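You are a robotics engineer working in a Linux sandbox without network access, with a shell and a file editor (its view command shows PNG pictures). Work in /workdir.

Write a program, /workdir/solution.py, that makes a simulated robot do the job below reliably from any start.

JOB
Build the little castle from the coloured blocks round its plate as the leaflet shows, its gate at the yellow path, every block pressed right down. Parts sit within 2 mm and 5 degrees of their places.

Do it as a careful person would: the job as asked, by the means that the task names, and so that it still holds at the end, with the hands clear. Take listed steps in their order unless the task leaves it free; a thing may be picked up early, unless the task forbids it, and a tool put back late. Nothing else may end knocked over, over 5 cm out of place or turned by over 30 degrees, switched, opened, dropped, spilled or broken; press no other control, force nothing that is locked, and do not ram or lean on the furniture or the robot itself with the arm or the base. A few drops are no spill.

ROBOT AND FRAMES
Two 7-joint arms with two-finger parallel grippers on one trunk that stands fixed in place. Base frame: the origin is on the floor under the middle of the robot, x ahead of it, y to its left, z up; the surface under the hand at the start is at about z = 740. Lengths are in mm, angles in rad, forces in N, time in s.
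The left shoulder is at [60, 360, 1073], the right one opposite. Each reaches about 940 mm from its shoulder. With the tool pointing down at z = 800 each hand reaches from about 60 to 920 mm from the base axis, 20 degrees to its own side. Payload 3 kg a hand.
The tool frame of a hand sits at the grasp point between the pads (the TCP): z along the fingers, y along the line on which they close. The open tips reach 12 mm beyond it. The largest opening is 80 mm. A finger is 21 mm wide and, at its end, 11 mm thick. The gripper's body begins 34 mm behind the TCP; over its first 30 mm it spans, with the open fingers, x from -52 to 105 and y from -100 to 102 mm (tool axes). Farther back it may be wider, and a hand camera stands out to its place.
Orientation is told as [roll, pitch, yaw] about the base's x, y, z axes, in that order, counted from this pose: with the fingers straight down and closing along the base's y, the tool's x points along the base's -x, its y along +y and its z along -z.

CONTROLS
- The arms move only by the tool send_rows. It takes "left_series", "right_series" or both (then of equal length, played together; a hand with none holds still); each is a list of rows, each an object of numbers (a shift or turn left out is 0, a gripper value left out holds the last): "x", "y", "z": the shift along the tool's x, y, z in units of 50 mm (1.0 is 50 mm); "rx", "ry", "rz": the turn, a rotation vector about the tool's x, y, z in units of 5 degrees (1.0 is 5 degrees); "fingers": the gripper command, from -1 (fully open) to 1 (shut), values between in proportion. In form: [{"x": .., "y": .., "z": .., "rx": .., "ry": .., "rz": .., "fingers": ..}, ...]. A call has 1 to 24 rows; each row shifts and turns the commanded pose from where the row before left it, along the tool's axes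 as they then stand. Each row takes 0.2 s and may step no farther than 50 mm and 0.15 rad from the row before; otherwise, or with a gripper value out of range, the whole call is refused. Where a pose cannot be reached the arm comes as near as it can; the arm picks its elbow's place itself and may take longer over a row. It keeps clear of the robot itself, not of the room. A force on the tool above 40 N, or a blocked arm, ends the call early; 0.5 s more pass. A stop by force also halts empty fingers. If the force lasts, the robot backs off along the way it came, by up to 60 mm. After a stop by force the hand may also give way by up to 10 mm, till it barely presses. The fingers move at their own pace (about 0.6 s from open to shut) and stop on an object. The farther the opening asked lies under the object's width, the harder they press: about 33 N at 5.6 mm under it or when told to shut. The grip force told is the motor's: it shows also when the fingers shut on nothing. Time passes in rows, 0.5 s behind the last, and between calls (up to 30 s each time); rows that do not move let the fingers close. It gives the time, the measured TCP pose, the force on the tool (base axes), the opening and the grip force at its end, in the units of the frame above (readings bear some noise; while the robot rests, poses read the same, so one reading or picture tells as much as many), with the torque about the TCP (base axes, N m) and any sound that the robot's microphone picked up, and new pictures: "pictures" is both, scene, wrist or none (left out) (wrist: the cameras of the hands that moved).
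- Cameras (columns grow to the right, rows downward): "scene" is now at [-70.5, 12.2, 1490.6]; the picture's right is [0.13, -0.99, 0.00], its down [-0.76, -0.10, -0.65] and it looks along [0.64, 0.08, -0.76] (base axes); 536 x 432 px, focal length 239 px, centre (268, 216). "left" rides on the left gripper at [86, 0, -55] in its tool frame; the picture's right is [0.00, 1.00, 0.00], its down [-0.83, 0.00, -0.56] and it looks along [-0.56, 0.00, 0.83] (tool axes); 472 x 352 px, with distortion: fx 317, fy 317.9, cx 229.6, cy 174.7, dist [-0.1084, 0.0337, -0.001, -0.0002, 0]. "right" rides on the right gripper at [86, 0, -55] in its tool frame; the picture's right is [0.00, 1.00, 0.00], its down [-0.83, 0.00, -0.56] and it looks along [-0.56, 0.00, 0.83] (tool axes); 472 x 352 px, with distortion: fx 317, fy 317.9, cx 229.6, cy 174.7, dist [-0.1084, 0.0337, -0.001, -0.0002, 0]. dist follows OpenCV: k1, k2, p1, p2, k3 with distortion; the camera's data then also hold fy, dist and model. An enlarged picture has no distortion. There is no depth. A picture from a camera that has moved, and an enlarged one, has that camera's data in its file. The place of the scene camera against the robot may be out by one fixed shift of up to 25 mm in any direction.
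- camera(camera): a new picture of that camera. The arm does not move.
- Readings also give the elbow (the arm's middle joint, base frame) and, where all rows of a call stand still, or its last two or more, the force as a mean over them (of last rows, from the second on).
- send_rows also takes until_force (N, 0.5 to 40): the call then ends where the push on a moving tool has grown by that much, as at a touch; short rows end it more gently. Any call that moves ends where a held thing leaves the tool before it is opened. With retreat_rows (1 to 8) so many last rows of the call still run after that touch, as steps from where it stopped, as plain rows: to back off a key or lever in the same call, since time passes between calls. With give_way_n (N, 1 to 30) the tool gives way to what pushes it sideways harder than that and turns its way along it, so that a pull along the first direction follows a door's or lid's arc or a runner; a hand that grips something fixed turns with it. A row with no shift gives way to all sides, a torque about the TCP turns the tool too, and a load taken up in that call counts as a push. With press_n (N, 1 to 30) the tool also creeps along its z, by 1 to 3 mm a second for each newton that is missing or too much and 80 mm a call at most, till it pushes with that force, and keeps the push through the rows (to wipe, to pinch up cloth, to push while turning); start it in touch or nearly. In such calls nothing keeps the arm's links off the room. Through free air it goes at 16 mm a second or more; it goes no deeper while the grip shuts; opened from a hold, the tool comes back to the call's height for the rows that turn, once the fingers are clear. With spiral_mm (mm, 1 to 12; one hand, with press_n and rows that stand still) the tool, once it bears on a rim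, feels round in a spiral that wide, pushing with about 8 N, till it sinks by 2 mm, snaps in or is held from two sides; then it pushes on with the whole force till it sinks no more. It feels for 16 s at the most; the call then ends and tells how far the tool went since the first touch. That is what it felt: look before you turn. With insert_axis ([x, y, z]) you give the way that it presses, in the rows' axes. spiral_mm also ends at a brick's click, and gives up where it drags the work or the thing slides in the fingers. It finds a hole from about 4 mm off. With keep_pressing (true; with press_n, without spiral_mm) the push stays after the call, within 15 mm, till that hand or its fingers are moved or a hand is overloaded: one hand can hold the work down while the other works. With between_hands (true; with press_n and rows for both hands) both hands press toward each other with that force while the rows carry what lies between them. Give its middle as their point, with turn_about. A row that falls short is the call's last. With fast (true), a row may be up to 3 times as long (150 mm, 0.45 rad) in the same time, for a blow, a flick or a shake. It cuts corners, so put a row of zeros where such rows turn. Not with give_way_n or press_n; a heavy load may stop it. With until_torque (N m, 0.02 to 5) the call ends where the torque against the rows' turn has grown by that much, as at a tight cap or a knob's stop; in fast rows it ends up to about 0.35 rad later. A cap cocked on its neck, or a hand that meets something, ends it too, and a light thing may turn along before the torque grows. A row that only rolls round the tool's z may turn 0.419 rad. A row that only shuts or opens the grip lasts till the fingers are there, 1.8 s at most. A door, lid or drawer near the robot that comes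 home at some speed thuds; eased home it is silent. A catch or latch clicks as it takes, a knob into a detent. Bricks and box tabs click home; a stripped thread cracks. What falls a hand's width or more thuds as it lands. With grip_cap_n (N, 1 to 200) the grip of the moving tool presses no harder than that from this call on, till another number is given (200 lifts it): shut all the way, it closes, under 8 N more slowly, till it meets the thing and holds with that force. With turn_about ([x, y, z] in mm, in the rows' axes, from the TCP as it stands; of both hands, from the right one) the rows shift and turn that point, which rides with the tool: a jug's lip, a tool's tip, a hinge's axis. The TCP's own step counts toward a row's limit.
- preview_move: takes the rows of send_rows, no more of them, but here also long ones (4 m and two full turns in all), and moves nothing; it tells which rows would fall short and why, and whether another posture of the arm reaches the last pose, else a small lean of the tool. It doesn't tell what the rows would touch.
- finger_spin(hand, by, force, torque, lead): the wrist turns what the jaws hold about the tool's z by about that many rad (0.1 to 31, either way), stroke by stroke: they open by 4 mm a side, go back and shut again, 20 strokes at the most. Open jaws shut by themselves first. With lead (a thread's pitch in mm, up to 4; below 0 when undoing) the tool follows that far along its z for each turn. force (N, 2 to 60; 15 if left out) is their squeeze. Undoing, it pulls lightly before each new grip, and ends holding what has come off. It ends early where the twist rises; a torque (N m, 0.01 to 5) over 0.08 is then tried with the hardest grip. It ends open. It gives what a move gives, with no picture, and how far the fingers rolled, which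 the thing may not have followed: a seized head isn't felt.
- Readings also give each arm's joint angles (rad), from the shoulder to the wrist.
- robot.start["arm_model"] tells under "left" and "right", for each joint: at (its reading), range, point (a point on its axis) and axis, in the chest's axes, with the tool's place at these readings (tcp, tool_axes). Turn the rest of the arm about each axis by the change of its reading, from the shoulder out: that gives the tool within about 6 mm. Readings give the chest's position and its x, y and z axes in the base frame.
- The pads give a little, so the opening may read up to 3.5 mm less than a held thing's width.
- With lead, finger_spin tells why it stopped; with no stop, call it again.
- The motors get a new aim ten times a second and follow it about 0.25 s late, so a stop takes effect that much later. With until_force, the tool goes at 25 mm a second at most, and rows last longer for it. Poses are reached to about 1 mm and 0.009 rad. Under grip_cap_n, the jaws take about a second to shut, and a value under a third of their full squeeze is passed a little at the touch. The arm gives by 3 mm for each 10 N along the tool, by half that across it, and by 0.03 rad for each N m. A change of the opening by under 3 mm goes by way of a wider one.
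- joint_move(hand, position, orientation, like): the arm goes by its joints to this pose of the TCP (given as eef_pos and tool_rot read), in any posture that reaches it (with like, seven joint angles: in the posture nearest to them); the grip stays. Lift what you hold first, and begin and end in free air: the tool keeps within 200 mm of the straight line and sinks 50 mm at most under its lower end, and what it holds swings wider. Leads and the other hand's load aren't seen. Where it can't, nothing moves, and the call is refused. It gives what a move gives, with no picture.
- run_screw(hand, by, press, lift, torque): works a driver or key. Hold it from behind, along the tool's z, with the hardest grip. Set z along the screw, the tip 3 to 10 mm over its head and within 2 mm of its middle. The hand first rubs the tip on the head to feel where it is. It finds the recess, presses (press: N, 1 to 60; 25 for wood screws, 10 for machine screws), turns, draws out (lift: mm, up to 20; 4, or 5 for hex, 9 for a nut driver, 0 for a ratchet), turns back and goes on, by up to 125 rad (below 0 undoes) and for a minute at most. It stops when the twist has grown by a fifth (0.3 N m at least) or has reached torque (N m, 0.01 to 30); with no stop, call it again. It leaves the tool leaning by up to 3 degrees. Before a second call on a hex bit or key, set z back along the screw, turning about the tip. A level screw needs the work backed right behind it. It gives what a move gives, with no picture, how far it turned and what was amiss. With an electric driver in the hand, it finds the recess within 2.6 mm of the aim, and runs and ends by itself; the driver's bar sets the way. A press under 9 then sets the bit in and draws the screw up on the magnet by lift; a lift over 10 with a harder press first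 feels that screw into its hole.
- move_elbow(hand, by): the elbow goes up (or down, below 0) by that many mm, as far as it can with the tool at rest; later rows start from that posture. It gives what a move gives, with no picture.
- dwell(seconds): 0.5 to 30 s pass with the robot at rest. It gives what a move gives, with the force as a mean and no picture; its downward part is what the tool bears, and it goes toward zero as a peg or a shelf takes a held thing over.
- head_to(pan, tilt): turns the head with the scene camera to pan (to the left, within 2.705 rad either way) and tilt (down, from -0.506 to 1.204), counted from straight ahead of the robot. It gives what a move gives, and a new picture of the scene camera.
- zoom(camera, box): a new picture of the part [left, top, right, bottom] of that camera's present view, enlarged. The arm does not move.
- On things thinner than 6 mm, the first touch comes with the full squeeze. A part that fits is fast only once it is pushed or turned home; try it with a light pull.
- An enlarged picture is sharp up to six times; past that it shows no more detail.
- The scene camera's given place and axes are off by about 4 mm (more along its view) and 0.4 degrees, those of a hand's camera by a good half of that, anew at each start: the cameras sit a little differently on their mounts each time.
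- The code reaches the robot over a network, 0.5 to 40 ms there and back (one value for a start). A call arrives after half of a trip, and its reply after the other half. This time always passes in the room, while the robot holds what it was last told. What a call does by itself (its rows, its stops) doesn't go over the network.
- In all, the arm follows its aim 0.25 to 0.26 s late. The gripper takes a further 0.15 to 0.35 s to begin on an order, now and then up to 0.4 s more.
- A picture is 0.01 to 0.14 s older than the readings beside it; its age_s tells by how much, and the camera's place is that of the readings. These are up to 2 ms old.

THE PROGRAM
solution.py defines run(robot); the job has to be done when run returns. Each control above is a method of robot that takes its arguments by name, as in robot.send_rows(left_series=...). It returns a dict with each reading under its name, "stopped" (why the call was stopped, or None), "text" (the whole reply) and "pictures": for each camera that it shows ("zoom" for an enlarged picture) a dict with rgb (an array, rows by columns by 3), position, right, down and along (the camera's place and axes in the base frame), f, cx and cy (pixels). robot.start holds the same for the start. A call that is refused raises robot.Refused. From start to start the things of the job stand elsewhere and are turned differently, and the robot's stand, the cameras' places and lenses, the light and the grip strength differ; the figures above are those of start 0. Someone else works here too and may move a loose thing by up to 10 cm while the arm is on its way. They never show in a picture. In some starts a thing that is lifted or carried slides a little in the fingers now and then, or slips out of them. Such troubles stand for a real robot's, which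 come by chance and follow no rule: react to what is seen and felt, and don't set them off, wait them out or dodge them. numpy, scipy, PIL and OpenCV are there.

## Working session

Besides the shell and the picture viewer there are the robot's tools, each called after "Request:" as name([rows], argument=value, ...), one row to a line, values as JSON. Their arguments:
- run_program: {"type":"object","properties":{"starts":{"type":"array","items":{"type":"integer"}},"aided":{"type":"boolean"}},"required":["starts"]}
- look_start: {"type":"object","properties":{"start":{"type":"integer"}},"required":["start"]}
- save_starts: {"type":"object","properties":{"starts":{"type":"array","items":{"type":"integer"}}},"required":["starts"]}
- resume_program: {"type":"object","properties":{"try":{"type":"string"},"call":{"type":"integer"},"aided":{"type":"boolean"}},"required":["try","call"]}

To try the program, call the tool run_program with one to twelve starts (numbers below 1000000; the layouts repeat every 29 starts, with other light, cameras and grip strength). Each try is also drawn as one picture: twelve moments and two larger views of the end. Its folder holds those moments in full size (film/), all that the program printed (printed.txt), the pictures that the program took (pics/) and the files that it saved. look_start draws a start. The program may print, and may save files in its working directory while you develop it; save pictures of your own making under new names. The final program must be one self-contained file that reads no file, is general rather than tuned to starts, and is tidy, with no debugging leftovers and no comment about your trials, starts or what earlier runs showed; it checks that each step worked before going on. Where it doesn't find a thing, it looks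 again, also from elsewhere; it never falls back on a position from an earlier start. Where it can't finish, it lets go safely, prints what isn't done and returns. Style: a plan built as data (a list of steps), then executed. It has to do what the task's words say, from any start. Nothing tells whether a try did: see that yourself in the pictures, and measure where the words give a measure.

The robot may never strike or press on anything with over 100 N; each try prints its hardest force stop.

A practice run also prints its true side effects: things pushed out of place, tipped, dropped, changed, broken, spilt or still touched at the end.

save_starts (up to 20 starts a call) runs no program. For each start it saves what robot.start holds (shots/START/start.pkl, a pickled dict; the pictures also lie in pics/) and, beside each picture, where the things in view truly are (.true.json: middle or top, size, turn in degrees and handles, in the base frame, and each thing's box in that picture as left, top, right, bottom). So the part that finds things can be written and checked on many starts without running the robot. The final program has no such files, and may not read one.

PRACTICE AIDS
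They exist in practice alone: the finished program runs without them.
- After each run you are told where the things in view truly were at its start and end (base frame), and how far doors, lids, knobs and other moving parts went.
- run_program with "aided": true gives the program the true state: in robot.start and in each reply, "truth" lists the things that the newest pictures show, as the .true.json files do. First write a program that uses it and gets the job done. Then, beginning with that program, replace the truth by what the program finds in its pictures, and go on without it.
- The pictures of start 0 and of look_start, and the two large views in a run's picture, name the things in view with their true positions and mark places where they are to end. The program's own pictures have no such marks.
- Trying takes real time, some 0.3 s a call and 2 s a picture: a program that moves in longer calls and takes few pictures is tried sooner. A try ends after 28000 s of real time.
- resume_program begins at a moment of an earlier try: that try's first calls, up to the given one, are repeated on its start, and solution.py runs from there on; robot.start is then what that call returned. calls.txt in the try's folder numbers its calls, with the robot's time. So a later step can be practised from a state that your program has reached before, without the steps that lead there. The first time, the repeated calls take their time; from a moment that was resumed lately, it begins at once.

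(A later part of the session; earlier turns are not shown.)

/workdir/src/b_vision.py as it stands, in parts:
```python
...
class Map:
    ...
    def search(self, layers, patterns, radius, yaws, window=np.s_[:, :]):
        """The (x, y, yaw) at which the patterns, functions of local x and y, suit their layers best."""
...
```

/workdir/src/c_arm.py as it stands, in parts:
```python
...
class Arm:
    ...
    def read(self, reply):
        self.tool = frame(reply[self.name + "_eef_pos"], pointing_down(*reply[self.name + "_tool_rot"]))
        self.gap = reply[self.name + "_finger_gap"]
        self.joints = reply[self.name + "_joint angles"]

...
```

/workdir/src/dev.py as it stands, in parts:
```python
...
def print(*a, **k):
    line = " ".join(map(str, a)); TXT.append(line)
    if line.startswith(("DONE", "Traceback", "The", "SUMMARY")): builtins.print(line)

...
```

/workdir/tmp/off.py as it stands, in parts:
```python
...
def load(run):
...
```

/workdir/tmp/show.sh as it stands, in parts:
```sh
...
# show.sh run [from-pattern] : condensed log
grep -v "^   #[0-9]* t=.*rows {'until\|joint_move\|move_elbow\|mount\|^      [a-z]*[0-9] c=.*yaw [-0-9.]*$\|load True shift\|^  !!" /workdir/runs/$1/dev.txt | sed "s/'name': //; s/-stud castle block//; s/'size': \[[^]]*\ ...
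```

Request:
run_program(starts=[609,610,611,612,614,615,617,620,621,622,626,627], aided=true)

```text
start 609: the program ran to its end; ended at 1641 s after 796 calls; force stops 0; side effects: none; picture: runs/033_start609/film.png
truly, at the start (base frame, mm): three-stud castle block middle [720.0, 294.0, 769.0], turned -69.0 degrees; three-stud castle block middle [706.0, -397.0, 769.0], turned 137.0 degrees; three-stud castle block middle [505.0, -219.0, 769.0], turned -98.0 degrees; three-stud castle block middle [448.0, 475.0, 769.0], turned 31.0 degrees; two-stud castle block middle [443.0, -200.0, 769.0], turned -94.0 degrees; two-stud castle block middle [743.0, 103.0, 769.0], turned -98.0 degrees; one-stud castle block middle [464.0, 248.0, 769.0], turned -79.0 degrees; one-stud castle block middle [702.0, -70.0, 769.0], turned 105.0 degrees; two-stud castle block middle [591.0, 336.0, 769.0], turned -80.0 degrees; two-stud castle block middle [402.0, -301.0, 769.0], turned 46.0 degrees; four-stud castle block middle [729.0, -185.0, 769.0], turned -67.0 degrees; two-stud castle block middle [629.0, 153.0, 769.0], turned -93.0 degrees; two-stud castle block middle [629.0, 32.0, 769.0], turned -86.0 degrees; one-stud castle block middle [608.0, -95.0, 769.0], turned -109.0 degrees; one-stud castle block middle [383.0, 314.0, 769.0], turned -134.0 degrees; two-stud castle block middle [672.0, 460.0, 769.0], turned -75.0 degrees
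truly, at the end (base frame, mm): three-stud castle block middle [516.0, 156.0, 778.0], turned 0.0 degrees; three-stud castle block middle [517.0, -75.0, 778.0], turned -180.0 degrees; three-stud castle block middle [451.0, -42.0, 778.0], turned -90.0 degrees; three-stud castle block middle [450.0, 123.0, 778.0], turned -90.0 degrees; two-stud castle block middle [467.0, -75.0, 818.0], turned -180.0 degrees; two-stud castle block middle [743.0, 103.0, 769.0], turned -98.0 degrees; one-stud castle block middle [549.0, 156.0, 818.0], turned 0.0 degrees; one-stud castle block middle [793.0, -359.0, 769.0], turned 0.0 degrees; two-stud castle block middle [450.0, 106.0, 818.0], turned -90.0 degrees; two-stud castle block middle [450.0, -26.0, 818.0], turned 90.0 degrees; four-stud castle block middle [776.0, -359.0, 809.0], turned 180.0 degrees; two-stud castle block middle [654.0, 161.0, 769.0], turned 0.0 degrees; two-stud castle block middle [629.0, 32.0, 769.0], turned -86.0 degrees; one-stud castle block middle [554.0, -362.0, 769.0], turned -150.0 degrees; one-stud castle block middle [383.0, 314.0, 769.0], turned -134.0 degrees; two-stud castle block middle [467.0, 156.0, 818.0], turned 0.0 degrees
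SUMMARY mishaps 11, not done 7
DONE calls 796 sim 1639 s real 2517 s cpu 383 s

start 610: the program ran to its end; ended at 1849 s after 872 calls; force stops 0; side effects: castle block on the floor; picture: runs/033_start610/film.png
truly, at the start (base frame, mm): three-stud castle block middle [695.0, 253.0, 769.0], turned -25.0 degrees; three-stud castle block middle [605.0, -381.0, 769.0], turned -28.0 degrees; three-stud castle block middle [534.0, -247.0, 769.0], turned -85.0 degrees; three-stud castle block middle [539.0, 345.0, 769.0], turned -4.0 degrees; two-stud castle block middle [380.0, -258.0, 769.0], turned -77.0 degrees; two-stud castle block middle [645.0, 149.0, 769.0], turned -78.0 degrees; one-stud castle block middle [377.0, 187.0, 769.0], turned -79.0 degrees; one-stud castle block middle [699.0, -94.0, 769.0], turned -29.0 degrees; two-stud castle block middle [556.0, 276.0, 769.0], turned -97.0 degrees; two-stud castle block middle [431.0, -399.0, 769.0], turned -8.0 degrees; four-stud castle block middle [732.0, -217.0, 769.0], turned -69.0 degrees; two-stud castle block middle [487.0, 220.0, 769.0], turned -72.0 degrees; two-stud castle block middle [652.0, 2.0, 769.0], turned -56.0 degrees; one-stud castle block middle [609.0, -128.0, 769.0], turned -94.0 degrees; one-stud castle block middle [374.0, 347.0, 769.0], turned 20.0 degrees; two-stud castle block middle [703.0, 395.0, 769.0], turned -96.0 degrees
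truly, at the end (base frame, mm): three-stud castle block middle [517.0, -125.0, 778.0], turned 0.0 degrees; three-stud castle block middle [517.0, 106.0, 778.0], turned 0.0 degrees; three-stud castle block middle [450.0, 73.0, 778.0], turned -90.0 degrees; two-stud castle block middle [380.0, -265.0, 769.0], turned -81.0 degrees; two-stud castle block middle [675.0, 150.0, 769.0], turned -120.0 degrees; one-stud castle block middle [377.0, 187.0, 769.0], turned -79.0 degrees; one-stud castle block middle [699.0, -94.0, 769.0], turned -29.0 degrees; two-stud castle block middle [556.0, 276.0, 769.0], turned -97.0 degrees; two-stud castle block middle [431.0, -399.0, 769.0], turned -8.0 degrees; four-stud castle block middle [732.0, -217.0, 769.0], turned -69.0 degrees; two-stud castle block middle [487.0, 220.0, 769.0], turned -72.0 degrees; two-stud castle block middle [652.0, 2.0, 769.0], turned -56.0 degrees; one-stud castle block middle [753.0, -368.0, 769.0], turned -179.0 degrees; one-stud castle block middle [374.0, 347.0, 769.0], turned 20.0 degrees; two-stud castle block middle [703.0, 395.0, 769.0], turned -96.0 degrees; one-stud castle block middle [619.0, -219.0, 769.0], turned -94.0 degrees
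SUMMARY mishaps 14, not done 14
DONE calls 872 sim 1849 s real 2834 s cpu 551 s

start 611: the program ran to its end; ended at 1226 s after 602 calls; force stops 0; side effects: none; picture: runs/033_start611/film.png
truly, at the start (base frame, mm): three-stud castle block middle [684.0, 178.0, 769.0], turned -88.0 degrees; three-stud castle block middle [688.0, -521.0, 769.0], turned 110.0 degrees; three-stud castle block middle [530.0, -283.0, 769.0], turned -83.0 degrees; three-stud castle block middle [466.0, 356.0, 769.0], turned 1.0 degrees; two-stud castle block middle [371.0, -318.0, 769.0], turned -82.0 degrees; two-stud castle block middle [678.0, 34.0, 769.0], turned -108.0 degrees; one-stud castle block middle [425.0, 198.0, 769.0], turned -82.0 degrees; one-stud castle block middle [608.0, -199.0, 769.0], turned -131.0 degrees; two-stud castle block middle [622.0, 186.0, 769.0], turned -111.0 degrees; two-stud castle block middle [498.0, -452.0, 769.0], turned -28.0 degrees; four-stud castle block middle [679.0, -301.0, 769.0], turned -95.0 degrees; two-stud castle block middle [540.0, 152.0, 769.0], turned -56.0 degrees; two-stud castle block middle [650.0, -69.0, 769.0], turned -70.0 degrees; one-stud castle block middle [622.0, -286.0, 769.0], turned -96.0 degrees; one-stud castle block middle [543.0, 283.0, 769.0], turned -25.0 degrees; two-stud castle block middle [642.0, 305.0, 769.0], turned -113.0 degrees
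truly, at the end (base frame, mm): three-stud castle block middle [516.0, 56.0, 778.0], turned 0.0 degrees; three-stud castle block middle [517.0, -175.0, 778.0], turned 0.0 degrees; three-stud castle block middle [451.0, -142.0, 778.0], turned -90.0 degrees; three-stud castle block middle [450.0, 23.0, 778.0], turned -90.0 degrees; two-stud castle block middle [467.0, -175.0, 818.0], turned 0.0 degrees; two-stud castle block middle [451.0, -60.0, 898.0], turned -90.0 degrees; one-stud castle block middle [549.0, 56.0, 818.0], turned -90.0 degrees; one-stud castle block middle [550.0, -175.0, 818.0], turned -90.0 degrees; two-stud castle block middle [451.0, -126.0, 818.0], turned -90.0 degrees; two-stud castle block middle [451.0, 6.0, 818.0], turned -90.0 degrees; four-stud castle block middle [451.0, -60.0, 858.0], turned -90.0 degrees; two-stud castle block middle [451.0, -159.0, 858.0], turned -90.0 degrees; two-stud castle block middle [450.0, 39.0, 858.0], turned -90.0 degrees; one-stud castle block middle [451.0, -175.0, 898.0], turned -90.0 degrees; one-stud castle block middle [450.0, 56.0, 898.0], turned 0.0 degrees; two-stud castle block middle [467.0, 56.0, 818.0], turned -180.0 degrees
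SUMMARY mishaps 2, not done 0
DONE calls 602 sim 1225 s real 1879 s cpu 214 s

start 612: the program ran to its end; ended at 1858 s after 839 calls; force stops 0; side effects: castle block on the floor; picture: runs/033_start612/film.png
truly, at the start (base frame, mm): three-stud castle block middle [724.0, 76.0, 769.0], turned -157.0 degrees; three-stud castle block middle [634.0, -613.0, 769.0], turned 36.0 degrees; three-stud castle block middle [514.0, -384.0, 769.0], turned -113.0 degrees; three-stud castle block middle [535.0, 257.0, 769.0], turned 37.0 degrees; two-stud castle block middle [438.0, -415.0, 769.0], turned -73.0 degrees; two-stud castle block middle [644.0, -58.0, 769.0], turned -88.0 degrees; one-stud castle block middle [487.0, 11.0, 769.0], turned -62.0 degrees; one-stud castle block middle [615.0, -200.0, 769.0], turned 74.0 degrees; two-stud castle block middle [584.0, 83.0, 769.0], turned -106.0 degrees; two-stud castle block middle [517.0, -487.0, 769.0], turned -58.0 degrees; four-stud castle block middle [663.0, -451.0, 769.0], turned -89.0 degrees; two-stud castle block middle [490.0, 88.0, 769.0], turned -109.0 degrees; two-stud castle block middle [681.0, -168.0, 769.0], turned -89.0 degrees; one-stud castle block middle [598.0, -351.0, 769.0], turned -102.0 degrees; one-stud castle block middle [371.0, 115.0, 769.0], turned -90.0 degrees; two-stud castle block middle [660.0, 193.0, 769.0], turned -116.0 degrees
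truly, at the end (base frame, mm): three-stud castle block middle [517.0, -275.0, 778.0], turned 0.0 degrees; three-stud castle block middle [517.0, -44.0, 778.0], turned 0.0 degrees; three-stud castle block middle [451.0, -77.0, 778.0], turned -90.0 degrees; three-stud castle block middle [409.0, -38.0, 29.0], turned -157.0 degrees; two-stud castle block middle [438.0, -415.0, 769.0], turned -73.0 degrees; two-stud castle block middle [655.0, -301.0, 769.0], turned 30.0 degrees; one-stud castle block middle [534.0, 201.0, 769.0], turned -60.0 degrees; one-stud castle block middle [615.0, -200.0, 769.0], turned 74.0 degrees; two-stud castle block middle [584.0, 83.0, 769.0], turned -106.0 degrees; two-stud castle block middle [517.0, -487.0, 769.0], turned -58.0 degrees; four-stud castle block middle [663.0, -451.0, 769.0], turned -89.0 degrees; two-stud castle block middle [490.0, 88.0, 769.0], turned -109.0 degrees; two-stud castle block middle [655.0, -121.0, 769.0], turned -60.0 degrees; one-stud castle block middle [775.0, -539.0, 769.0], turned -30.0 degrees; one-stud castle block middle [371.0, 115.0, 769.0], turned -90.0 degrees; two-stud castle block middle [660.0, 193.0, 769.0], turned -116.0 degrees
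SUMMARY mishaps 13, not done 14
DONE calls 839 sim 1856 s real 2967 s cpu 602 s

start 614: the program ran to its end; ended at 1500 s after 707 calls; force stops 0; side effects: castle block on the floor; picture: runs/033_start614/film.png
truly, at the start (base frame, mm): three-stud castle block middle [587.0, 85.0, 769.0], turned -105.0 degrees; three-stud castle block middle [694.0, -545.0, 769.0], turned 138.0 degrees; three-stud castle block middle [463.0, -368.0, 769.0], turned -100.0 degrees; three-stud castle block middle [448.0, 228.0, 769.0], turned -11.0 degrees; two-stud castle block middle [377.0, -373.0, 769.0], turned -58.0 degrees; two-stud castle block middle [584.0, -53.0, 769.0], turned -87.0 degrees; one-stud castle block middle [358.0, 53.0, 769.0], turned -77.0 degrees; one-stud castle block middle [624.0, -277.0, 769.0], turned -99.0 degrees; two-stud castle block middle [506.0, 108.0, 769.0], turned -72.0 degrees; two-stud castle block middle [389.0, -505.0, 769.0], turned -62.0 degrees; four-stud castle block middle [610.0, -383.0, 769.0], turned -83.0 degrees; two-stud castle block middle [435.0, 92.0, 769.0], turned -83.0 degrees; two-stud castle block middle [582.0, -176.0, 769.0], turned -88.0 degrees; one-stud castle block middle [539.0, -327.0, 769.0], turned -79.0 degrees; one-stud castle block middle [348.0, 144.0, 769.0], turned -134.0 degrees; two-stud castle block middle [601.0, 191.0, 769.0], turned -128.0 degrees
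truly, at the end (base frame, mm): three-stud castle block middle [467.0, -44.0, 778.0], turned -180.0 degrees; three-stud castle block middle [467.0, -275.0, 778.0], turned -180.0 degrees; three-stud castle block middle [401.0, -77.0, 778.0], turned -90.0 degrees; two-stud castle block middle [466.0, -600.0, 769.0], turned -90.0 degrees; two-stud castle block middle [624.0, -61.0, 769.0], turned -120.0 degrees; one-stud castle block middle [358.0, 53.0, 769.0], turned -77.0 degrees; one-stud castle block middle [624.0, -277.0, 769.0], turned -99.0 degrees; two-stud castle block middle [506.0, 108.0, 769.0], turned -72.0 degrees; two-stud castle block middle [389.0, -505.0, 769.0], turned -62.0 degrees; four-stud castle block middle [610.0, -383.0, 769.0], turned -83.0 degrees; two-stud castle block middle [435.0, 92.0, 769.0], turned -83.0 degrees; two-stud castle block middle [582.0, -176.0, 769.0], turned -88.0 degrees; one-stud castle block middle [584.0, -581.0, 769.0], turned -90.0 degrees; one-stud castle block middle [348.0, 144.0, 769.0], turned -134.0 degrees; two-stud castle block middle [601.0, 191.0, 769.0], turned -128.0 degrees; one-stud castle block middle [501.0, -492.0, 769.0], turned 32.0 degrees
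SUMMARY mishaps 11, not done 14
DONE calls 707 sim 1499 s real 2632 s cpu 492 s

start 615: the program ran to its end; ended at 2263 s after 1173 calls; force stops 0; side effects: castle block on the floor; picture: runs/033_start615/film.png
truly, at the start (base frame, mm): three-stud castle block middle [717.0, 242.0, 769.0], turned -95.0 degrees; three-stud castle block middle [715.0, -435.0, 769.0], turned 65.0 degrees; three-stud castle block middle [519.0, -235.0, 769.0], turned -103.0 degrees; three-stud castle block middle [474.0, 409.0, 769.0], turned -22.0 degrees; two-stud castle block middle [375.0, -212.0, 769.0], turned -80.0 degrees; two-stud castle block middle [667.0, 139.0, 769.0], turned -145.0 degrees; one-stud castle block middle [409.0, 190.0, 769.0], turned -70.0 degrees; one-stud castle block middle [680.0, -133.0, 769.0], turned 70.0 degrees; two-stud castle block middle [562.0, 235.0, 769.0], turned -98.0 degrees; two-stud castle block middle [607.0, -383.0, 769.0], turned -59.0 degrees; four-stud castle block middle [677.0, -250.0, 769.0], turned -67.0 degrees; two-stud castle block middle [497.0, 199.0, 769.0], turned -88.0 degrees; two-stud castle block middle [634.0, 47.0, 769.0], turned -101.0 degrees; one-stud castle block middle [591.0, -192.0, 769.0], turned -105.0 degrees; one-stud castle block middle [416.0, 295.0, 769.0], turned -123.0 degrees; two-stud castle block middle [597.0, 344.0, 769.0], turned -107.0 degrees
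truly, at the end (base frame, mm): three-stud castle block middle [516.0, -125.0, 778.0], turned -180.0 degrees; three-stud castle block middle [451.0, -92.0, 778.0], turned -90.0 degrees; three-stud castle block middle [451.0, 72.0, 778.0], turned -90.0 degrees; two-stud castle block middle [467.0, -125.0, 818.0], turned 0.0 degrees; one-stud castle block middle [549.0, 105.0, 818.0], turned 0.0 degrees; one-stud castle block middle [549.0, -125.0, 818.0], turned 0.0 degrees; two-stud castle block middle [451.0, 56.0, 818.0], turned -90.0 degrees; two-stud castle block middle [451.0, -76.0, 818.0], turned -90.0 degrees; four-stud castle block middle [451.0, -10.0, 858.0], turned -90.0 degrees; two-stud castle block middle [451.0, 89.0, 858.0], turned -90.0 degrees; two-stud castle block middle [451.0, -109.0, 858.0], turned -90.0 degrees; one-stud castle block middle [772.0, -210.0, 769.0], turned 120.0 degrees; one-stud castle block middle [451.0, 105.0, 898.0], turned -90.0 degrees; two-stud castle block middle [467.0, 105.0, 818.0], turned 180.0 degrees; one-stud castle block middle [589.0, -275.0, 769.0], turned -60.0 degrees
SUMMARY mishaps 12, not done 3
DONE calls 1173 sim 2262 s real 3129 s cpu 464 s

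start 617: the program ran to its end; ended at 2611 s after 1176 calls; force stops 0; side effects: none; picture: runs/033_start617/film.png
truly, at the start (base frame, mm): three-stud castle block middle [663.0, 111.0, 769.0], turned -74.0 degrees; three-stud castle block middle [563.0, -650.0, 769.0], turned -42.0 degrees; three-stud castle block middle [515.0, -391.0, 769.0], turned -87.0 degrees; three-stud castle block middle [530.0, 204.0, 769.0], turned 0.0 degrees; two-stud castle block middle [407.0, -345.0, 769.0], turned -110.0 degrees; two-stud castle block middle [693.0, -76.0, 769.0], turned -99.0 degrees; one-stud castle block middle [500.0, 90.0, 769.0], turned -57.0 degrees; one-stud castle block middle [623.0, -166.0, 769.0], turned -82.0 degrees; two-stud castle block middle [575.0, 53.0, 769.0], turned -75.0 degrees; two-stud castle block middle [465.0, -531.0, 769.0], turned -32.0 degrees; four-stud castle block middle [678.0, -437.0, 769.0], turned -75.0 degrees; two-stud castle block middle [375.0, -12.0, 769.0], turned -96.0 degrees; two-stud castle block middle [605.0, -259.0, 769.0], turned -101.0 degrees; one-stud castle block middle [702.0, -290.0, 769.0], turned -87.0 degrees; one-stud castle block middle [451.0, 31.0, 769.0], turned -113.0 degrees; two-stud castle block middle [651.0, 269.0, 769.0], turned -111.0 degrees
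truly, at the end (base frame, mm): three-stud castle block middle [517.0, -44.0, 778.0], turned 0.0 degrees; three-stud castle block middle [517.0, -275.0, 778.0], turned 0.0 degrees; three-stud castle block middle [451.0, -242.0, 778.0], turned -90.0 degrees; three-stud castle block middle [451.0, -77.0, 778.0], turned -90.0 degrees; two-stud castle block middle [451.0, -160.0, 898.0], turned -90.0 degrees; two-stud castle block middle [467.0, -44.0, 818.0], turned 0.0 degrees; one-stud castle block middle [550.0, -44.0, 818.0], turned 0.0 degrees; one-stud castle block middle [550.0, -275.0, 818.0], turned -90.0 degrees; two-stud castle block middle [451.0, -94.0, 818.0], turned -90.0 degrees; two-stud castle block middle [451.0, -226.0, 818.0], turned 90.0 degrees; four-stud castle block middle [451.0, -160.0, 858.0], turned -90.0 degrees; two-stud castle block middle [451.0, -259.0, 858.0], turned 90.0 degrees; two-stud castle block middle [451.0, -61.0, 858.0], turned 90.0 degrees; one-stud castle block middle [451.0, -275.0, 898.0], turned 0.0 degrees; one-stud castle block middle [451.0, -44.0, 898.0], turned 90.0 degrees; two-stud castle block middle [467.0, -275.0, 818.0], turned -180.0 degrees
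SUMMARY mishaps 7, not done 0
DONE calls 1176 sim 2610 s real 3629 s cpu 566 s

start 620: the program ran to its end; ended at 1887 s after 888 calls; force stops 0; side effects: none; picture: runs/033_start620/film.png
truly, at the start (base frame, mm): three-stud castle block middle [731.0, 173.0, 769.0], turned -79.0 degrees; three-stud castle block middle [716.0, -501.0, 769.0], turned 78.0 degrees; three-stud castle block middle [748.0, -179.0, 769.0], turned -114.0 degrees; three-stud castle block middle [676.0, 352.0, 769.0], turned 21.0 degrees; two-stud castle block middle [558.0, -316.0, 769.0], turned -70.0 degrees; two-stud castle block middle [845.0, -37.0, 769.0], turned -107.0 degrees; one-stud castle block middle [532.0, 154.0, 769.0], turned -72.0 degrees; one-stud castle block middle [820.0, -112.0, 769.0], turned 23.0 degrees; two-stud castle block middle [652.0, 222.0, 769.0], turned 90.0 degrees; two-stud castle block middle [597.0, -453.0, 769.0], turned -42.0 degrees; four-stud castle block middle [807.0, -312.0, 769.0], turned -117.0 degrees; two-stud castle block middle [602.0, 132.0, 769.0], turned -65.0 degrees; two-stud castle block middle [750.0, -32.0, 769.0], turned -58.0 degrees; one-stud castle block middle [602.0, -239.0, 769.0], turned -114.0 degrees; one-stud castle block middle [528.0, 309.0, 769.0], turned -113.0 degrees; two-stud castle block middle [911.0, 258.0, 769.0], turned -132.0 degrees
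truly, at the end (base frame, mm): three-stud castle block middle [617.0, -175.0, 778.0], turned -180.0 degrees; three-stud castle block middle [551.0, -142.0, 778.0], turned -90.0 degrees; three-stud castle block middle [550.0, 23.0, 778.0], turned 90.0 degrees; two-stud castle block middle [567.0, 56.0, 818.0], turned 0.0 degrees; two-stud castle block middle [567.0, -175.0, 818.0], turned -180.0 degrees; one-stud castle block middle [650.0, -175.0, 818.0], turned 0.0 degrees; two-stud castle block middle [551.0, 6.0, 818.0], turned 90.0 degrees; two-stud castle block middle [551.0, -126.0, 818.0], turned -90.0 degrees; four-stud castle block middle [551.0, -60.0, 858.0], turned -90.0 degrees; two-stud castle block middle [550.0, 39.0, 858.0], turned -90.0 degrees; two-stud castle block middle [551.0, -159.0, 858.0], turned -90.0 degrees; one-stud castle block middle [551.0, -175.0, 898.0], turned -90.0 degrees; one-stud castle block middle [550.0, 56.0, 898.0], turned -90.0 degrees; two-stud castle block middle [551.0, -60.0, 898.0], turned 90.0 degrees; one-stud castle block middle [550.0, 56.0, 938.0], turned -90.0 degrees
SUMMARY mishaps 4, not done 0
DONE calls 888 sim 1886 s real 2686 s cpu 328 s

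start 621: the program ran to its end; ended at 2306 s after 1130 calls; force stops 1, the hardest at 40 N; side effects: castle block on the floor; picture: runs/033_start621/film.png
truly, at the start (base frame, mm): three-stud castle block middle [728.0, 214.0, 769.0], turned -85.0 degrees; three-stud castle block middle [779.0, -473.0, 769.0], turned -116.0 degrees; three-stud castle block middle [623.0, -268.0, 769.0], turned -104.0 degrees; three-stud castle block middle [623.0, 357.0, 769.0], turned 13.0 degrees; two-stud castle block middle [519.0, -328.0, 769.0], turned -39.0 degrees; two-stud castle block middle [699.0, 88.0, 769.0], turned -89.0 degrees; one-stud castle block middle [516.0, 207.0, 769.0], turned -66.0 degrees; one-stud castle block middle [773.0, -101.0, 769.0], turned -70.0 degrees; two-stud castle block middle [753.0, 93.0, 769.0], turned -100.0 degrees; two-stud castle block middle [569.0, -431.0, 769.0], turned -23.0 degrees; four-stud castle block middle [836.0, -264.0, 769.0], turned -70.0 degrees; two-stud castle block middle [585.0, 217.0, 769.0], turned -80.0 degrees; two-stud castle block middle [708.0, -57.0, 769.0], turned -71.0 degrees; one-stud castle block middle [690.0, -274.0, 769.0], turned -95.0 degrees; one-stud castle block middle [659.0, 287.0, 769.0], turned 5.0 degrees; two-stud castle block middle [859.0, 231.0, 769.0], turned 20.0 degrees
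truly, at the end (base frame, mm): three-stud castle block middle [616.0, 56.0, 778.0], turned 0.0 degrees; three-stud castle block middle [617.0, -175.0, 778.0], turned -180.0 degrees; three-stud castle block middle [551.0, -142.0, 778.0], turned -90.0 degrees; three-stud castle block middle [550.0, 23.0, 778.0], turned 90.0 degrees; two-stud castle block middle [567.0, 56.0, 818.0], turned -180.0 degrees; one-stud castle block middle [649.0, 56.0, 818.0], turned -90.0 degrees; one-stud castle block middle [650.0, -175.0, 818.0], turned -90.0 degrees; two-stud castle block middle [551.0, 6.0, 818.0], turned 90.0 degrees; two-stud castle block middle [551.0, -126.0, 818.0], turned 90.0 degrees; four-stud castle block middle [308.0, -71.0, 16.0], turned 115.0 degrees; two-stud castle block middle [585.0, 217.0, 769.0], turned -80.0 degrees; two-stud castle block middle [708.0, -57.0, 769.0], turned -71.0 degrees; one-stud castle block middle [776.0, -539.0, 769.0], turned -119.0 degrees; one-stud castle block middle [659.0, 287.0, 769.0], turned 5.0 degrees; two-stud castle block middle [567.0, -175.0, 818.0], turned -180.0 degrees; one-stud castle block middle [761.0, -345.0, 769.0], turned -82.0 degrees
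SUMMARY mishaps 15, not done 7
DONE calls 1130 sim 2306 s real 3502 s cpu 572 s

start 622: the program ran to its end; ended at 1455 s after 692 calls; force stops 0; side effects: castle block on the floor; picture: runs/033_start622/film.png
truly, at the start (base frame, mm): three-stud castle block middle [725.0, 129.0, 769.0], turned -98.0 degrees; three-stud castle block middle [658.0, -490.0, 769.0], turned -170.0 degrees; three-stud castle block middle [521.0, -322.0, 769.0], turned -96.0 degrees; three-stud castle block middle [561.0, 308.0, 769.0], turned 5.0 degrees; two-stud castle block middle [371.0, -343.0, 769.0], turned -76.0 degrees; two-stud castle block middle [649.0, 82.0, 769.0], turned -142.0 degrees; one-stud castle block middle [415.0, 116.0, 769.0], turned -69.0 degrees; one-stud castle block middle [624.0, -152.0, 769.0], turned 35.0 degrees; two-stud castle block middle [617.0, 174.0, 769.0], turned -115.0 degrees; two-stud castle block middle [484.0, -473.0, 769.0], turned -27.0 degrees; four-stud castle block middle [718.0, -322.0, 769.0], turned -52.0 degrees; two-stud castle block middle [493.0, 157.0, 769.0], turned -71.0 degrees; two-stud castle block middle [623.0, -48.0, 769.0], turned -76.0 degrees; one-stud castle block middle [712.0, -215.0, 769.0], turned -121.0 degrees; one-stud castle block middle [374.0, 225.0, 769.0], turned 103.0 degrees; two-stud castle block middle [701.0, 275.0, 769.0], turned -119.0 degrees
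truly, at the end (base frame, mm): three-stud castle block middle [517.0, 6.0, 778.0], turned -180.0 degrees; three-stud castle block middle [517.0, -225.0, 778.0], turned -180.0 degrees; three-stud castle block middle [451.0, -27.0, 778.0], turned -90.0 degrees; three-stud castle block middle [441.0, -395.0, 16.0], turned -123.0 degrees; two-stud castle block middle [371.0, -343.0, 769.0], turned -76.0 degrees; two-stud castle block middle [649.0, 82.0, 769.0], turned -142.0 degrees; one-stud castle block middle [415.0, 116.0, 769.0], turned -69.0 degrees; one-stud castle block middle [624.0, -152.0, 769.0], turned 35.0 degrees; two-stud castle block middle [617.0, 174.0, 769.0], turned -115.0 degrees; two-stud castle block middle [484.0, -473.0, 769.0], turned -27.0 degrees; four-stud castle block middle [718.0, -322.0, 769.0], turned -52.0 degrees; two-stud castle block middle [493.0, 157.0, 769.0], turned -71.0 degrees; two-stud castle block middle [624.0, -48.0, 769.0], turned -76.0 degrees; one-stud castle block middle [712.0, -215.0, 769.0], turned -121.0 degrees; one-stud castle block middle [374.0, 225.0, 769.0], turned 103.0 degrees; two-stud castle block middle [701.0, 275.0, 769.0], turned -119.0 degrees
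SUMMARY mishaps 11, not done 14
DONE calls 692 sim 1454 s real 2473 s cpu 446 s

start 626: the program ran to its end; ended at 3856 s after 1569 calls; force stops 0; side effects: none; picture: runs/033_start626/film.png
truly, at the start (base frame, mm): three-stud castle block middle [781.0, 179.0, 769.0], turned -57.0 degrees; three-stud castle block middle [782.0, -435.0, 769.0], turned 116.0 degrees; three-stud castle block middle [612.0, -275.0, 769.0], turned -87.0 degrees; three-stud castle block middle [674.0, 318.0, 769.0], turned 34.0 degrees; two-stud castle block middle [491.0, -327.0, 769.0], turned -62.0 degrees; two-stud castle block middle [707.0, 66.0, 769.0], turned -102.0 degrees; one-stud castle block middle [566.0, 130.0, 769.0], turned -45.0 degrees; one-stud castle block middle [726.0, -186.0, 769.0], turned 121.0 degrees; two-stud castle block middle [689.0, 200.0, 769.0], turned -93.0 degrees; two-stud castle block middle [523.0, -433.0, 769.0], turned 81.0 degrees; four-stud castle block middle [798.0, -276.0, 769.0], turned -77.0 degrees; two-stud castle block middle [627.0, 135.0, 769.0], turned -85.0 degrees; two-stud castle block middle [721.0, -43.0, 769.0], turned -88.0 degrees; one-stud castle block middle [700.0, -262.0, 769.0], turned -81.0 degrees; one-stud castle block middle [514.0, 287.0, 769.0], turned -92.0 degrees; two-stud castle block middle [899.0, 267.0, 769.0], turned -114.0 degrees
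truly, at the end (base frame, mm): three-stud castle block middle [617.0, 56.0, 778.0], turned 0.0 degrees; three-stud castle block middle [617.0, -175.0, 778.0], turned -180.0 degrees; three-stud castle block middle [592.0, -48.0, 793.0], turned -90.0 degrees; three-stud castle block middle [550.0, 23.0, 778.0], turned 90.0 degrees; two-stud castle block middle [614.0, -520.0, 769.0], turned 90.0 degrees; two-stud castle block middle [796.0, 300.0, 769.0], turned -60.0 degrees; one-stud castle block middle [566.0, 130.0, 769.0], turned -45.0 degrees; one-stud castle block middle [726.0, -186.0, 769.0], turned 121.0 degrees; two-stud castle block middle [689.0, 200.0, 769.0], turned -93.0 degrees; two-stud castle block middle [523.0, -433.0, 769.0], turned 81.0 degrees; four-stud castle block middle [798.0, -276.0, 769.0], turned -77.0 degrees; two-stud castle block middle [596.0, 220.0, 769.0], turned -180.0 degrees; two-stud castle block middle [716.0, -378.0, 769.0], turned -180.0 degrees; one-stud castle block middle [700.0, -262.0, 769.0], turned -81.0 degrees; one-stud castle block middle [514.0, 287.0, 769.0], turned -92.0 degrees; two-stud castle block middle [899.0, 267.0, 769.0], turned -114.0 degrees
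SUMMARY mishaps 4, not done 14
DONE calls 1569 sim 3856 s real 4643 s cpu 965 s

start 627: the program ran to its end; ended at 2693 s after 1351 calls; force stops 0; side effects: castle block on the floor; castle block on the floor; picture: runs/033_start627/film.png
truly, at the start (base frame, mm): three-stud castle block middle [624.0, 211.0, 769.0], turned -64.0 degrees; three-stud castle block middle [448.0, -500.0, 769.0], turned -31.0 degrees; three-stud castle block middle [450.0, -261.0, 769.0], turned -93.0 degrees; three-stud castle block middle [492.0, 309.0, 769.0], turned 16.0 degrees; two-stud castle block middle [345.0, -234.0, 769.0], turned -3.0 degrees; two-stud castle block middle [547.0, 107.0, 769.0], turned -86.0 degrees; one-stud castle block middle [335.0, 181.0, 769.0], turned -76.0 degrees; one-stud castle block middle [620.0, -145.0, 769.0], turned -97.0 degrees; two-stud castle block middle [512.0, 227.0, 769.0], turned -86.0 degrees; two-stud castle block middle [339.0, -442.0, 769.0], turned -32.0 degrees; four-stud castle block middle [646.0, -268.0, 769.0], turned -112.0 degrees; two-stud castle block middle [464.0, 137.0, 769.0], turned -81.0 degrees; two-stud castle block middle [637.0, -52.0, 769.0], turned -114.0 degrees; one-stud castle block middle [574.0, -256.0, 769.0], turned -89.0 degrees; one-stud castle block middle [346.0, 283.0, 769.0], turned -136.0 degrees; two-stud castle block middle [612.0, 358.0, 769.0], turned -88.0 degrees
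truly, at the end (base frame, mm): three-stud castle block middle [466.0, 56.0, 778.0], turned 0.0 degrees; three-stud castle block middle [467.0, -175.0, 778.0], turned 0.0 degrees; three-stud castle block middle [400.0, 23.0, 778.0], turned -90.0 degrees; three-stud castle block middle [401.0, -142.0, 778.0], turned 90.0 degrees; two-stud castle block middle [417.0, -175.0, 818.0], turned -180.0 degrees; two-stud castle block middle [417.0, 56.0, 818.0], turned 0.0 degrees; one-stud castle block middle [500.0, -175.0, 818.0], turned -180.0 degrees; one-stud castle block middle [499.0, 56.0, 818.0], turned -90.0 degrees; two-stud castle block middle [401.0, 6.0, 818.0], turned -90.0 degrees; two-stud castle block middle [401.0, -126.0, 818.0], turned -90.0 degrees; four-stud castle block middle [454.0, -106.0, 29.0], turned -62.0 degrees; two-stud castle block middle [665.0, 80.0, 769.0], turned -60.0 degrees; two-stud castle block middle [637.0, -52.0, 769.0], turned -114.0 degrees; one-stud castle block middle [574.0, -256.0, 769.0], turned -89.0 degrees; one-stud castle block middle [312.0, 336.0, 769.0], turned 104.0 degrees; one-stud castle block middle [501.0, -359.0, 769.0], turned -138.0 degrees
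SUMMARY mishaps 16, not done 7
DONE calls 1351 sim 2692 s real 3495 s cpu 609 s
```

```bash
cd /workdir; for r in 610 612 614 615 621 622 627; do echo "--- $r"; grep -h "^Step\|DROP\|ESCAPE\|REFUSED\|DRAG\|RELAY\|TRUE ODD" runs/033_start$r/dev.txt | sed "s/the commanded pose is now the measured one//; s/'name': //; s/-stud castle block//; s/'size': \[[^]]*\], //" | awk '/no such block/{n++; if(n>=1){print; exit}} {print}' | tail -6 | cut -c1-170; done
```

```text
--- 610
 #202 RELAY 1.6s right blue3 c=[ 535.  -540.9  789. ] yaw 90.0 tilt 90 z=[0. 1. 0.] grasp [-38.8    0.    35.03] lean 60/30 open 56 -> blue3 c=[ 595.  -569.9  769. ] yaw 
Step 2, blue 3-stud block: stopped in row 2 (right hand): the held thing left the tool; .
  #312 DROP red3 at [460.8  -24.35 867.36] (plate [-27.48 -14.51 118.2 ])
Step 3, red 3-stud block: dropped.
      TRUE ODD {'three', 'centre': [769.0, 792.0, 29.0], 'yaw': 154.0, 'tilt': 0, 'foot_top_z': [0.0, 58.0]}
Step 3, red 3-stud block: no such block is to be seen.
--- 612
 #194 RELAY 12.8s left blue3 c=[724.9  76.9 769. ] yaw 23.3 grasp [-37.96   0.    35.38] lean 15/15 open 56 -> blue3 c=[755.  140.1 769. ] yaw -120.0
  #248 DROP red3 at [458.69   1.64 885.73] (plate [-29.21 161.57 136.6 ])
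Step 3, red 3-stud block: dropped.
      TRUE ODD {'three', 'centre': [409.0, -38.0, 29.0], 'yaw': -157.0, 'tilt': 0, 'foot_top_z': [0.0, 58.0]}
 #325 RELAY 12.3s left green1 c=[521.9   9.3 769. ] yaw -93.7 grasp [-4.05  0.   35.5 ] lean 0/0 open 56 -> green1 c=[535.  200.1 769. ] yaw -60.0
Step 3, red 3-stud block: no such block is to be seen.
--- 614
 #63 RELAY 13.3s right yellow2 c=[ 377.9 -372.6  769. ] yaw 121.2 grasp [-0.   0.  35.5] lean 0/0 open 56 -> yellow2 c=[ 465.  -599.8  769. ] yaw 90.0
 #78 RELAY 12.9s right yellow1 c=[ 539.6 -326.7  769. ] yaw 101.3 grasp [ 0.  -8.  35.5] lean 0/0 open 56 -> yellow1 c=[ 585.  -579.8  769. ] yaw 90.0
  #157 DROP red3 at [ 436.54 -236.65  878.65] (plate [ -1.88 -76.88 129.53])
Step 3, red 3-stud block: dropped.
      TRUE ODD {'three', 'centre': [-300.0, -764.0, 16.0], 'yaw': 135.0, 'tilt': 90, 'foot_top_z': [0.0, 33.0]}
Step 3, red 3-stud block: no such block is to be seen.
--- 615
Step 3, red 3-stud block: dropped.
 #379 RELAY 11.7s right red3 c=[472.1 -27.  796.9] yaw -80.7 grasp [ 0.   0.  35.5] lean 0/0 open 56 -> red3 c=[ 495. -530.  769.] yaw -150.0
  #692 DROP yellow2 at [433.67 -97.7  989.33] (plate [-54.43 -87.79 240.21])
Step 8, yellow 2-stud block: dropped.
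      TRUE ODD {'two', 'centre': [-125.0, -336.0, 16.0], 'yaw': -72.0, 'tilt': 90, 'foot_top_z': [0.0, 33.0]}
Step 8, yellow 2-stud block: no such block is to be seen.
--- 621
 #554 RELAY 6.9s left yellow2 c=[859.7 231.  769. ] yaw 20.2 grasp [-21.89   0.    35.23] lean 23/23 open 56 -> yellow2 c=[795.  280.2 769. ] yaw -90.0
  #665 DROP red4 at [546.15 -10.29 931.57] (plate [-42.06  49.57 182.49])
Step 6, red 4-stud block: dropped.
      TRUE ODD {'two', 'centre': [180.0, 90.0, 62.0], 'yaw': 56.0, 'tilt': 90, 'foot_top_z': [46.0, 79.0]}
      TRUE ODD {'four', 'centre': [308.0, -71.0, 16.0], 'yaw': 115.0, 'tilt': 90, 'foot_top_z': [0.0, 33.0]}
Step 6, red 4-stud block: no such block is to be seen.
--- 622
 #151 RELAY 5.2s right red3 c=[520.  -45.9 801.7] yaw -67.9 tilt 102 z=[-0.94 -0.26 -0.2 ] grasp [-36.03   4.75  29.  ] lean 32/30 open 80 -> red3 c=[ 687.3 -534.3  789. 
 #167 RELAY 2.2s right red3 c=[ 687.3 -534.3  789. ] yaw -150.0 tilt 90 z=[-0.87 -0.5   0.  ] grasp [-40.08   0.    33.75] lean 30/60 open 56 -> red3 c=[ 555.1 -649.8  76
  #221 DROP red3 at [ 432.54 -115.39  871.48] (plate [-55.83  -5.54 122.4 ])
Step 3, red 3-stud block: dropped.
      TRUE ODD {'three', 'centre': [441.0, -395.0, 16.0], 'yaw': -123.0, 'tilt': 90, 'foot_top_z': [0.0, 33.0]}
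Step 3, red 3-stud block: no such block is to be seen.
--- 627
 #824 RELAY 6.4s right green2 c=[ 339.3 -442.4  769. ] yaw 148.7 grasp [-21.01   0.    35.47] lean 8/7 open 56 -> green2 c=[ 465.2 -460.   769. ] yaw 150.0
  #878 DROP red4 at [382.69 -10.46 913.03] (plate [-55.84  49.43 163.9 ])
Step 6, red 4-stud block: dropped.
      TRUE ODD {'four', 'centre': [454.0, -106.0, 29.0], 'yaw': -62.0, 'tilt': 0, 'foot_top_z': [0.0, 58.0]}
      TRUE ODD {'two', 'centre': [-245.0, 626.0, 16.0], 'yaw': 116.0, 'tilt': 90, 'foot_top_z': [0.0, 33.0]}
Step 6, red 4-stud block: no such block is to be seen.
```

```bash
cd /workdir && f() { grep -h "^Step\|DROP\|ESCAPE\|REFUSED\|DRAG\|RELAY\|TRUE ODD\|stray\|blockers\|heard\|force" runs/033_start$1/dev.txt | grep -v "until_force" | sed "s/the commanded pose is now the measured one//; s/'name': //; s/-stud castle block//; s/'size': \[[^]]*\], //; s/, 'foot_top.*//" | cut -c1-200; }; echo 609; f 609 | tail -42 | head -24; echo; echo 626; f 626 | tail -14
```

```text
609
 #50 RELAY 20.3s left blue2 c=[630.2 154.  769. ] yaw 86.4 grasp [ 0.   0.  35.5] lean 0/0 open 56 -> blue2 c=[655.1 160.3 769. ] yaw 180.0
 #66 RELAY 9.5s right yellow1 c=[609.2 -95.7 769. ] yaw 164.5 grasp [-4.51  0.   35.47] lean 8/7 open 56 -> yellow1 c=[ 555.1 -359.7  769. ] yaw 120.0
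Step 4, green 1-stud block: the block, or something near it, is not where it was.
   #245 stray 4.1s 5 views green1 c=[754.5 -87.  769. ] yaw 10.0 | truth one-s d=[0.5 0.  0. ] dyaw 0.0 tilt 0
  #383 DROP red4 at [566.43 -94.63 928.33] (plate [  77.64 -135.2   179.13])
Step 6, red 4-stud block: dropped.
   #415 stray 7.0s 5 views red4 c=[551.3 -94.3 863. ] yaw -90.3 tilt 7 z=[ 0.07 -0.09  0.99] | truth four- d=[ 0.3 -0.3  0. ] dyaw -0.3 tilt 7
 #416 RELAY 13.9s right red4 c=[551.3 -94.3 863. ] yaw -90.3 tilt 7 z=[ 0.07 -0.09  0.99] grasp [ 0.   0.  35.5] lean 7/0 open 56 -> red4 c=[ 775.1 -359.7  769. ] yaw 180.0
Step 6, red 4-stud block: the block came down on something.
   #460 stray 6.2s 5 views red4 c=[ 776.5 -359.   809.1] yaw -179.6 | truth four- d=[0.5 0.  0.1] dyaw 0.4 tilt 0
      TRUE ODD {'one', 'centre': [793.0, -359.0, 769.0], 'yaw': 0.0, 'tilt': 0
 #461 RELAY 12.0s right red4 c=[ 776.5 -359.   809.1] yaw -179.6 grasp [ 0.   0.  35.5] lean 0/0 open 56 -> red4 c=[ 775.1 -359.7  769. ] yaw 180.0
Step 6, red 4-stud block: the block came down on something.
   #506 stray 6.5s 5 views red4 c=[ 776.5 -359.7  809. ] yaw -180.0 | truth four- d=[ 0.5  0.3 -0. ] dyaw 0.0 tilt 0
      TRUE ODD {'one', 'centre': [793.0, -360.0, 769.0], 'yaw': 0.0, 'tilt': 0
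 #507 RELAY 12.8s right red4 c=[ 776.5 -359.7  809. ] yaw -180.0 grasp [ 0.   0.  35.5] lean 0/0 open 56 -> red4 c=[ 775.1 -359.7  769. ] yaw 180.0
Step 6, red 4-stud block: the block came down on something.
   #551 stray 3.7s 5 views red4 c=[ 776.2 -359.5  809.3] yaw -179.9 | truth four- d=[0.2 0.5 0.3] dyaw 0.1 tilt 0
      TRUE ODD {'one', 'centre': [793.0, -360.0, 769.0], 'yaw': 0.0, 'tilt': 0
 #552 RELAY 6.5s right red4 c=[ 776.2 -359.5  809.3] yaw -179.9 grasp [ 0.   0.  35.5] lean 1/0 open 56 -> red4 c=[ 775.1 -359.7  769. ] yaw 180.0
Step 6, red 4-stud block: the block came down on something.
   #597 stray 3.9s 5 views red4 c=[ 776.7 -359.9  809.2] yaw 0.2 | truth four- d=[-0.3  0.1  0.2] dyaw 0.2 tilt 0
      TRUE ODD {'one', 'centre': [793.0, -360.0, 769.0], 'yaw': 0.0, 'tilt': 0
 #598 RELAY 6.8s right red4 c=[ 776.7 -359.9  809.2] yaw 0.2 grasp [-0.   0.  35.5] lean 1/0 open 56 -> red4 c=[ 775.1 -359.7  769. ] yaw 0.0

626
      TRUE ODD {'three', 'centre': [592.0, -48.0, 793.0], 'yaw': -90.0, 'tilt': 46
 #1483 RELAY 0.9s None red3 c=[591.9 -47.8 793.5] yaw -90.1 tilt 46 z=[-0.71 -0.    0.7 ]
 #1483 blockers 0.5s []
 #1483 DRAG 2.3s red3 c=[591.9 -47.8 793.5] yaw -90.1 tilt 46 z=[-0.71 -0.    0.7 ] (array([90.,  0.,  0.]), 'left', np.float64(0.0))
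   #1521 stray 3.3s 5 views red3 c=[591.9 -48.  793.6] yaw 89.8 tilt 45 z=[-0.71 -0.    0.71] | truth three d=[-0.1  0.   0.6] dyaw -0.2 tilt 46
      TRUE ODD {'three', 'centre': [592.0, -48.0, 793.0], 'yaw': -90.0, 'tilt': 46
 #1521 RELAY 1.2s None red3 c=[591.9 -48.  793.6] yaw 89.8 tilt 45 z=[-0.71 -0.    0.71]
 #1521 blockers 0.6s []
 #1521 DRAG 2.2s red3 c=[591.9 -48.  793.6] yaw 89.8 tilt 45 z=[-0.71 -0.    0.71] (array([90.,  0.,  0.]), 'left', np.float64(0.0))
   #1559 stray 3.4s 5 views red3 c=[592.  -47.9 793.4] yaw 89.9 tilt 45 z=[-0.71 -0.    0.7 ] | truth three d=[-0.   0.1  0.4] dyaw -0.1 tilt 46
      TRUE ODD {'three', 'centre': [592.0, -48.0, 793.0], 'yaw': -90.0, 'tilt': 46
 #1559 RELAY 1.0s None red3 c=[592.  -47.9 793.4] yaw 89.9 tilt 45 z=[-0.71 -0.    0.7 ]
 #1559 blockers 0.5s []
 #1559 DRAG 2.3s red3 c=[592.  -47.9 793.4] yaw 89.9 tilt 45 z=[-0.71 -0.    0.7 ] (array([90.,  0.,  0.]), 'left', np.float64(0.0))
```

```bash
cd /workdir && cat > tmp/t46.py <<'E'
import pickle,sys,glob,re,numpy as np
tot=0;runs=0
for d in sorted(glob.glob('/workdir/runs/0[23]*')):
    try: log=pickle.load(open(d+'/log.pkl','rb')); txt=open(d+'/dev.txt').read()
    except: continue
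    m=re.search(r'plate \[\s*(\S+)\s+(\S+)',txt)
    if not m: continue
    runs+=1
    pl=np.array([float(m[1]),float(m[2]),749])
    out=[]
    for n,(name,kw,r) in enumerate(log):
        if isinstance(r,str) or name not in('send_rows','joint_move'): continue
        if r['stopped'] and 'left the tool' in r['stopped']:
            h='left' if '(left' in r['stopped'] else 'right'
            out.append((np.array(r[h+'_eef_pos'])-pl).round().astype(int).tolist())
    tot+=len(out)
    if out: print(d.split('/')[-1],out)
print(tot,runs)
E
python3 tmp/t46.py; f() { grep -h "^Step\|DROP\|ESCAPE\|REFUSED\|DRAG\|RELAY\|TRUE ODD\|heard\|above 40\|blocked" runs/033_start$1/dev.txt | sed "s/the commanded pose is now the measured one//; s/'name': //; s/-stud castle block//; s/'size': \[[^]]*\], //; s/, 'foot_top.*//" | cut -c1-200; }; echo 621; f 621 | grep -B8 -m1 "180.0, 90" ; echo 627; f 627 | grep -B8 -m1 "245.0, 626"
```

```text
020_start69 [[164, -529, 117], [155, -518, 128]]
021_start102 [[32, 325, 132], [196, -87, 105]]
030_start106 [[182, -293, 105]]
030_start333 [[217, -207, 102]]
030_start422 [[80, 208, 175]]
030_start447 [[-134, 109, 321]]
030_start500 [[69, 399, 102], [35, 228, 136]]
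032_start447 [[-34, 124, 225]]
032_start479 [[44, -241, 101]]
032_start587 [[132, -178, 172], [41, 240, 104]]
032_start590 [[113, 152, 101], [-27, 182, 132]]
032_start591 [[9, -393, 173], [7, -20, 234]]
032_start595 [[-8, -345, 100]]
033_start610 [[146, -561, 72]]
033_start621 [[-43, -365, 79]]
033_start626 [[76, -11, 132]]
22 52
621
  #474 DROP yellow2 at [541.38  10.74 928.3 ] (plate [-46.79  70.61 179.22])
Step 4, yellow 2-stud block: dropped.
      text: heard: thud, thud / stops so far: 1, the hardest at 40 N
      TRUE ODD {'two', 'centre': [181.0, 89.0, 62.0], 'yaw': 55.0, 'tilt': 90
 #554 RELAY 6.9s left yellow2 c=[859.7 231.  769. ] yaw 20.2 grasp [-21.89   0.    35.23] lean 23/23 open 56 -> yellow2 c=[795.  280.2 769. ] yaw -90.0
  #665 DROP red4 at [546.15 -10.29 931.57] (plate [-42.06  49.57 182.49])
      text: heard: thud / stops so far: 1, the hardest at 40 N
Step 6, red 4-stud block: dropped.
      TRUE ODD {'two', 'centre': [180.0, 90.0, 62.0], 'yaw': 56.0, 'tilt': 90
627
      text: heard: thud
Step 4, green 1-stud block: dropped.
      TRUE ODD {'one', 'centre': [315.0, -386.0, 756.0], 'yaw': -15.0, 'tilt': 90
 #399 RELAY 2.8s right green1 c=[ 314.8 -385.7  756. ] yaw -107.5 tilt 90 z=[-0.95  0.3   0.  ] grasp [-1.75  6.03 29.  ] lean 30/30 open 80 -> green1 c=[ 449.7 -592.2  756. ] yaw 150.0 tilt 90 z=[0.5
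 #416 RELAY 1.1s right green1 c=[ 449.7 -592.2  756. ] yaw 150.0 tilt 90 z=[0.5  0.87 0.  ] grasp [ 0.   10.13 34.78] lean 52/38 open 56 -> green1 c=[ 525.2 -600.   769. ] yaw -90.0
  #480 DROP yellow2 at [477.11  49.64 930.64] (plate [ 38.5  109.65 181.51])
Step 4, yellow 2-stud block: dropped.
      text: heard: thud, thud
      TRUE ODD {'two', 'centre': [-245.0, 626.0, 16.0], 'yaw': 116.0, 'tilt': 90
```

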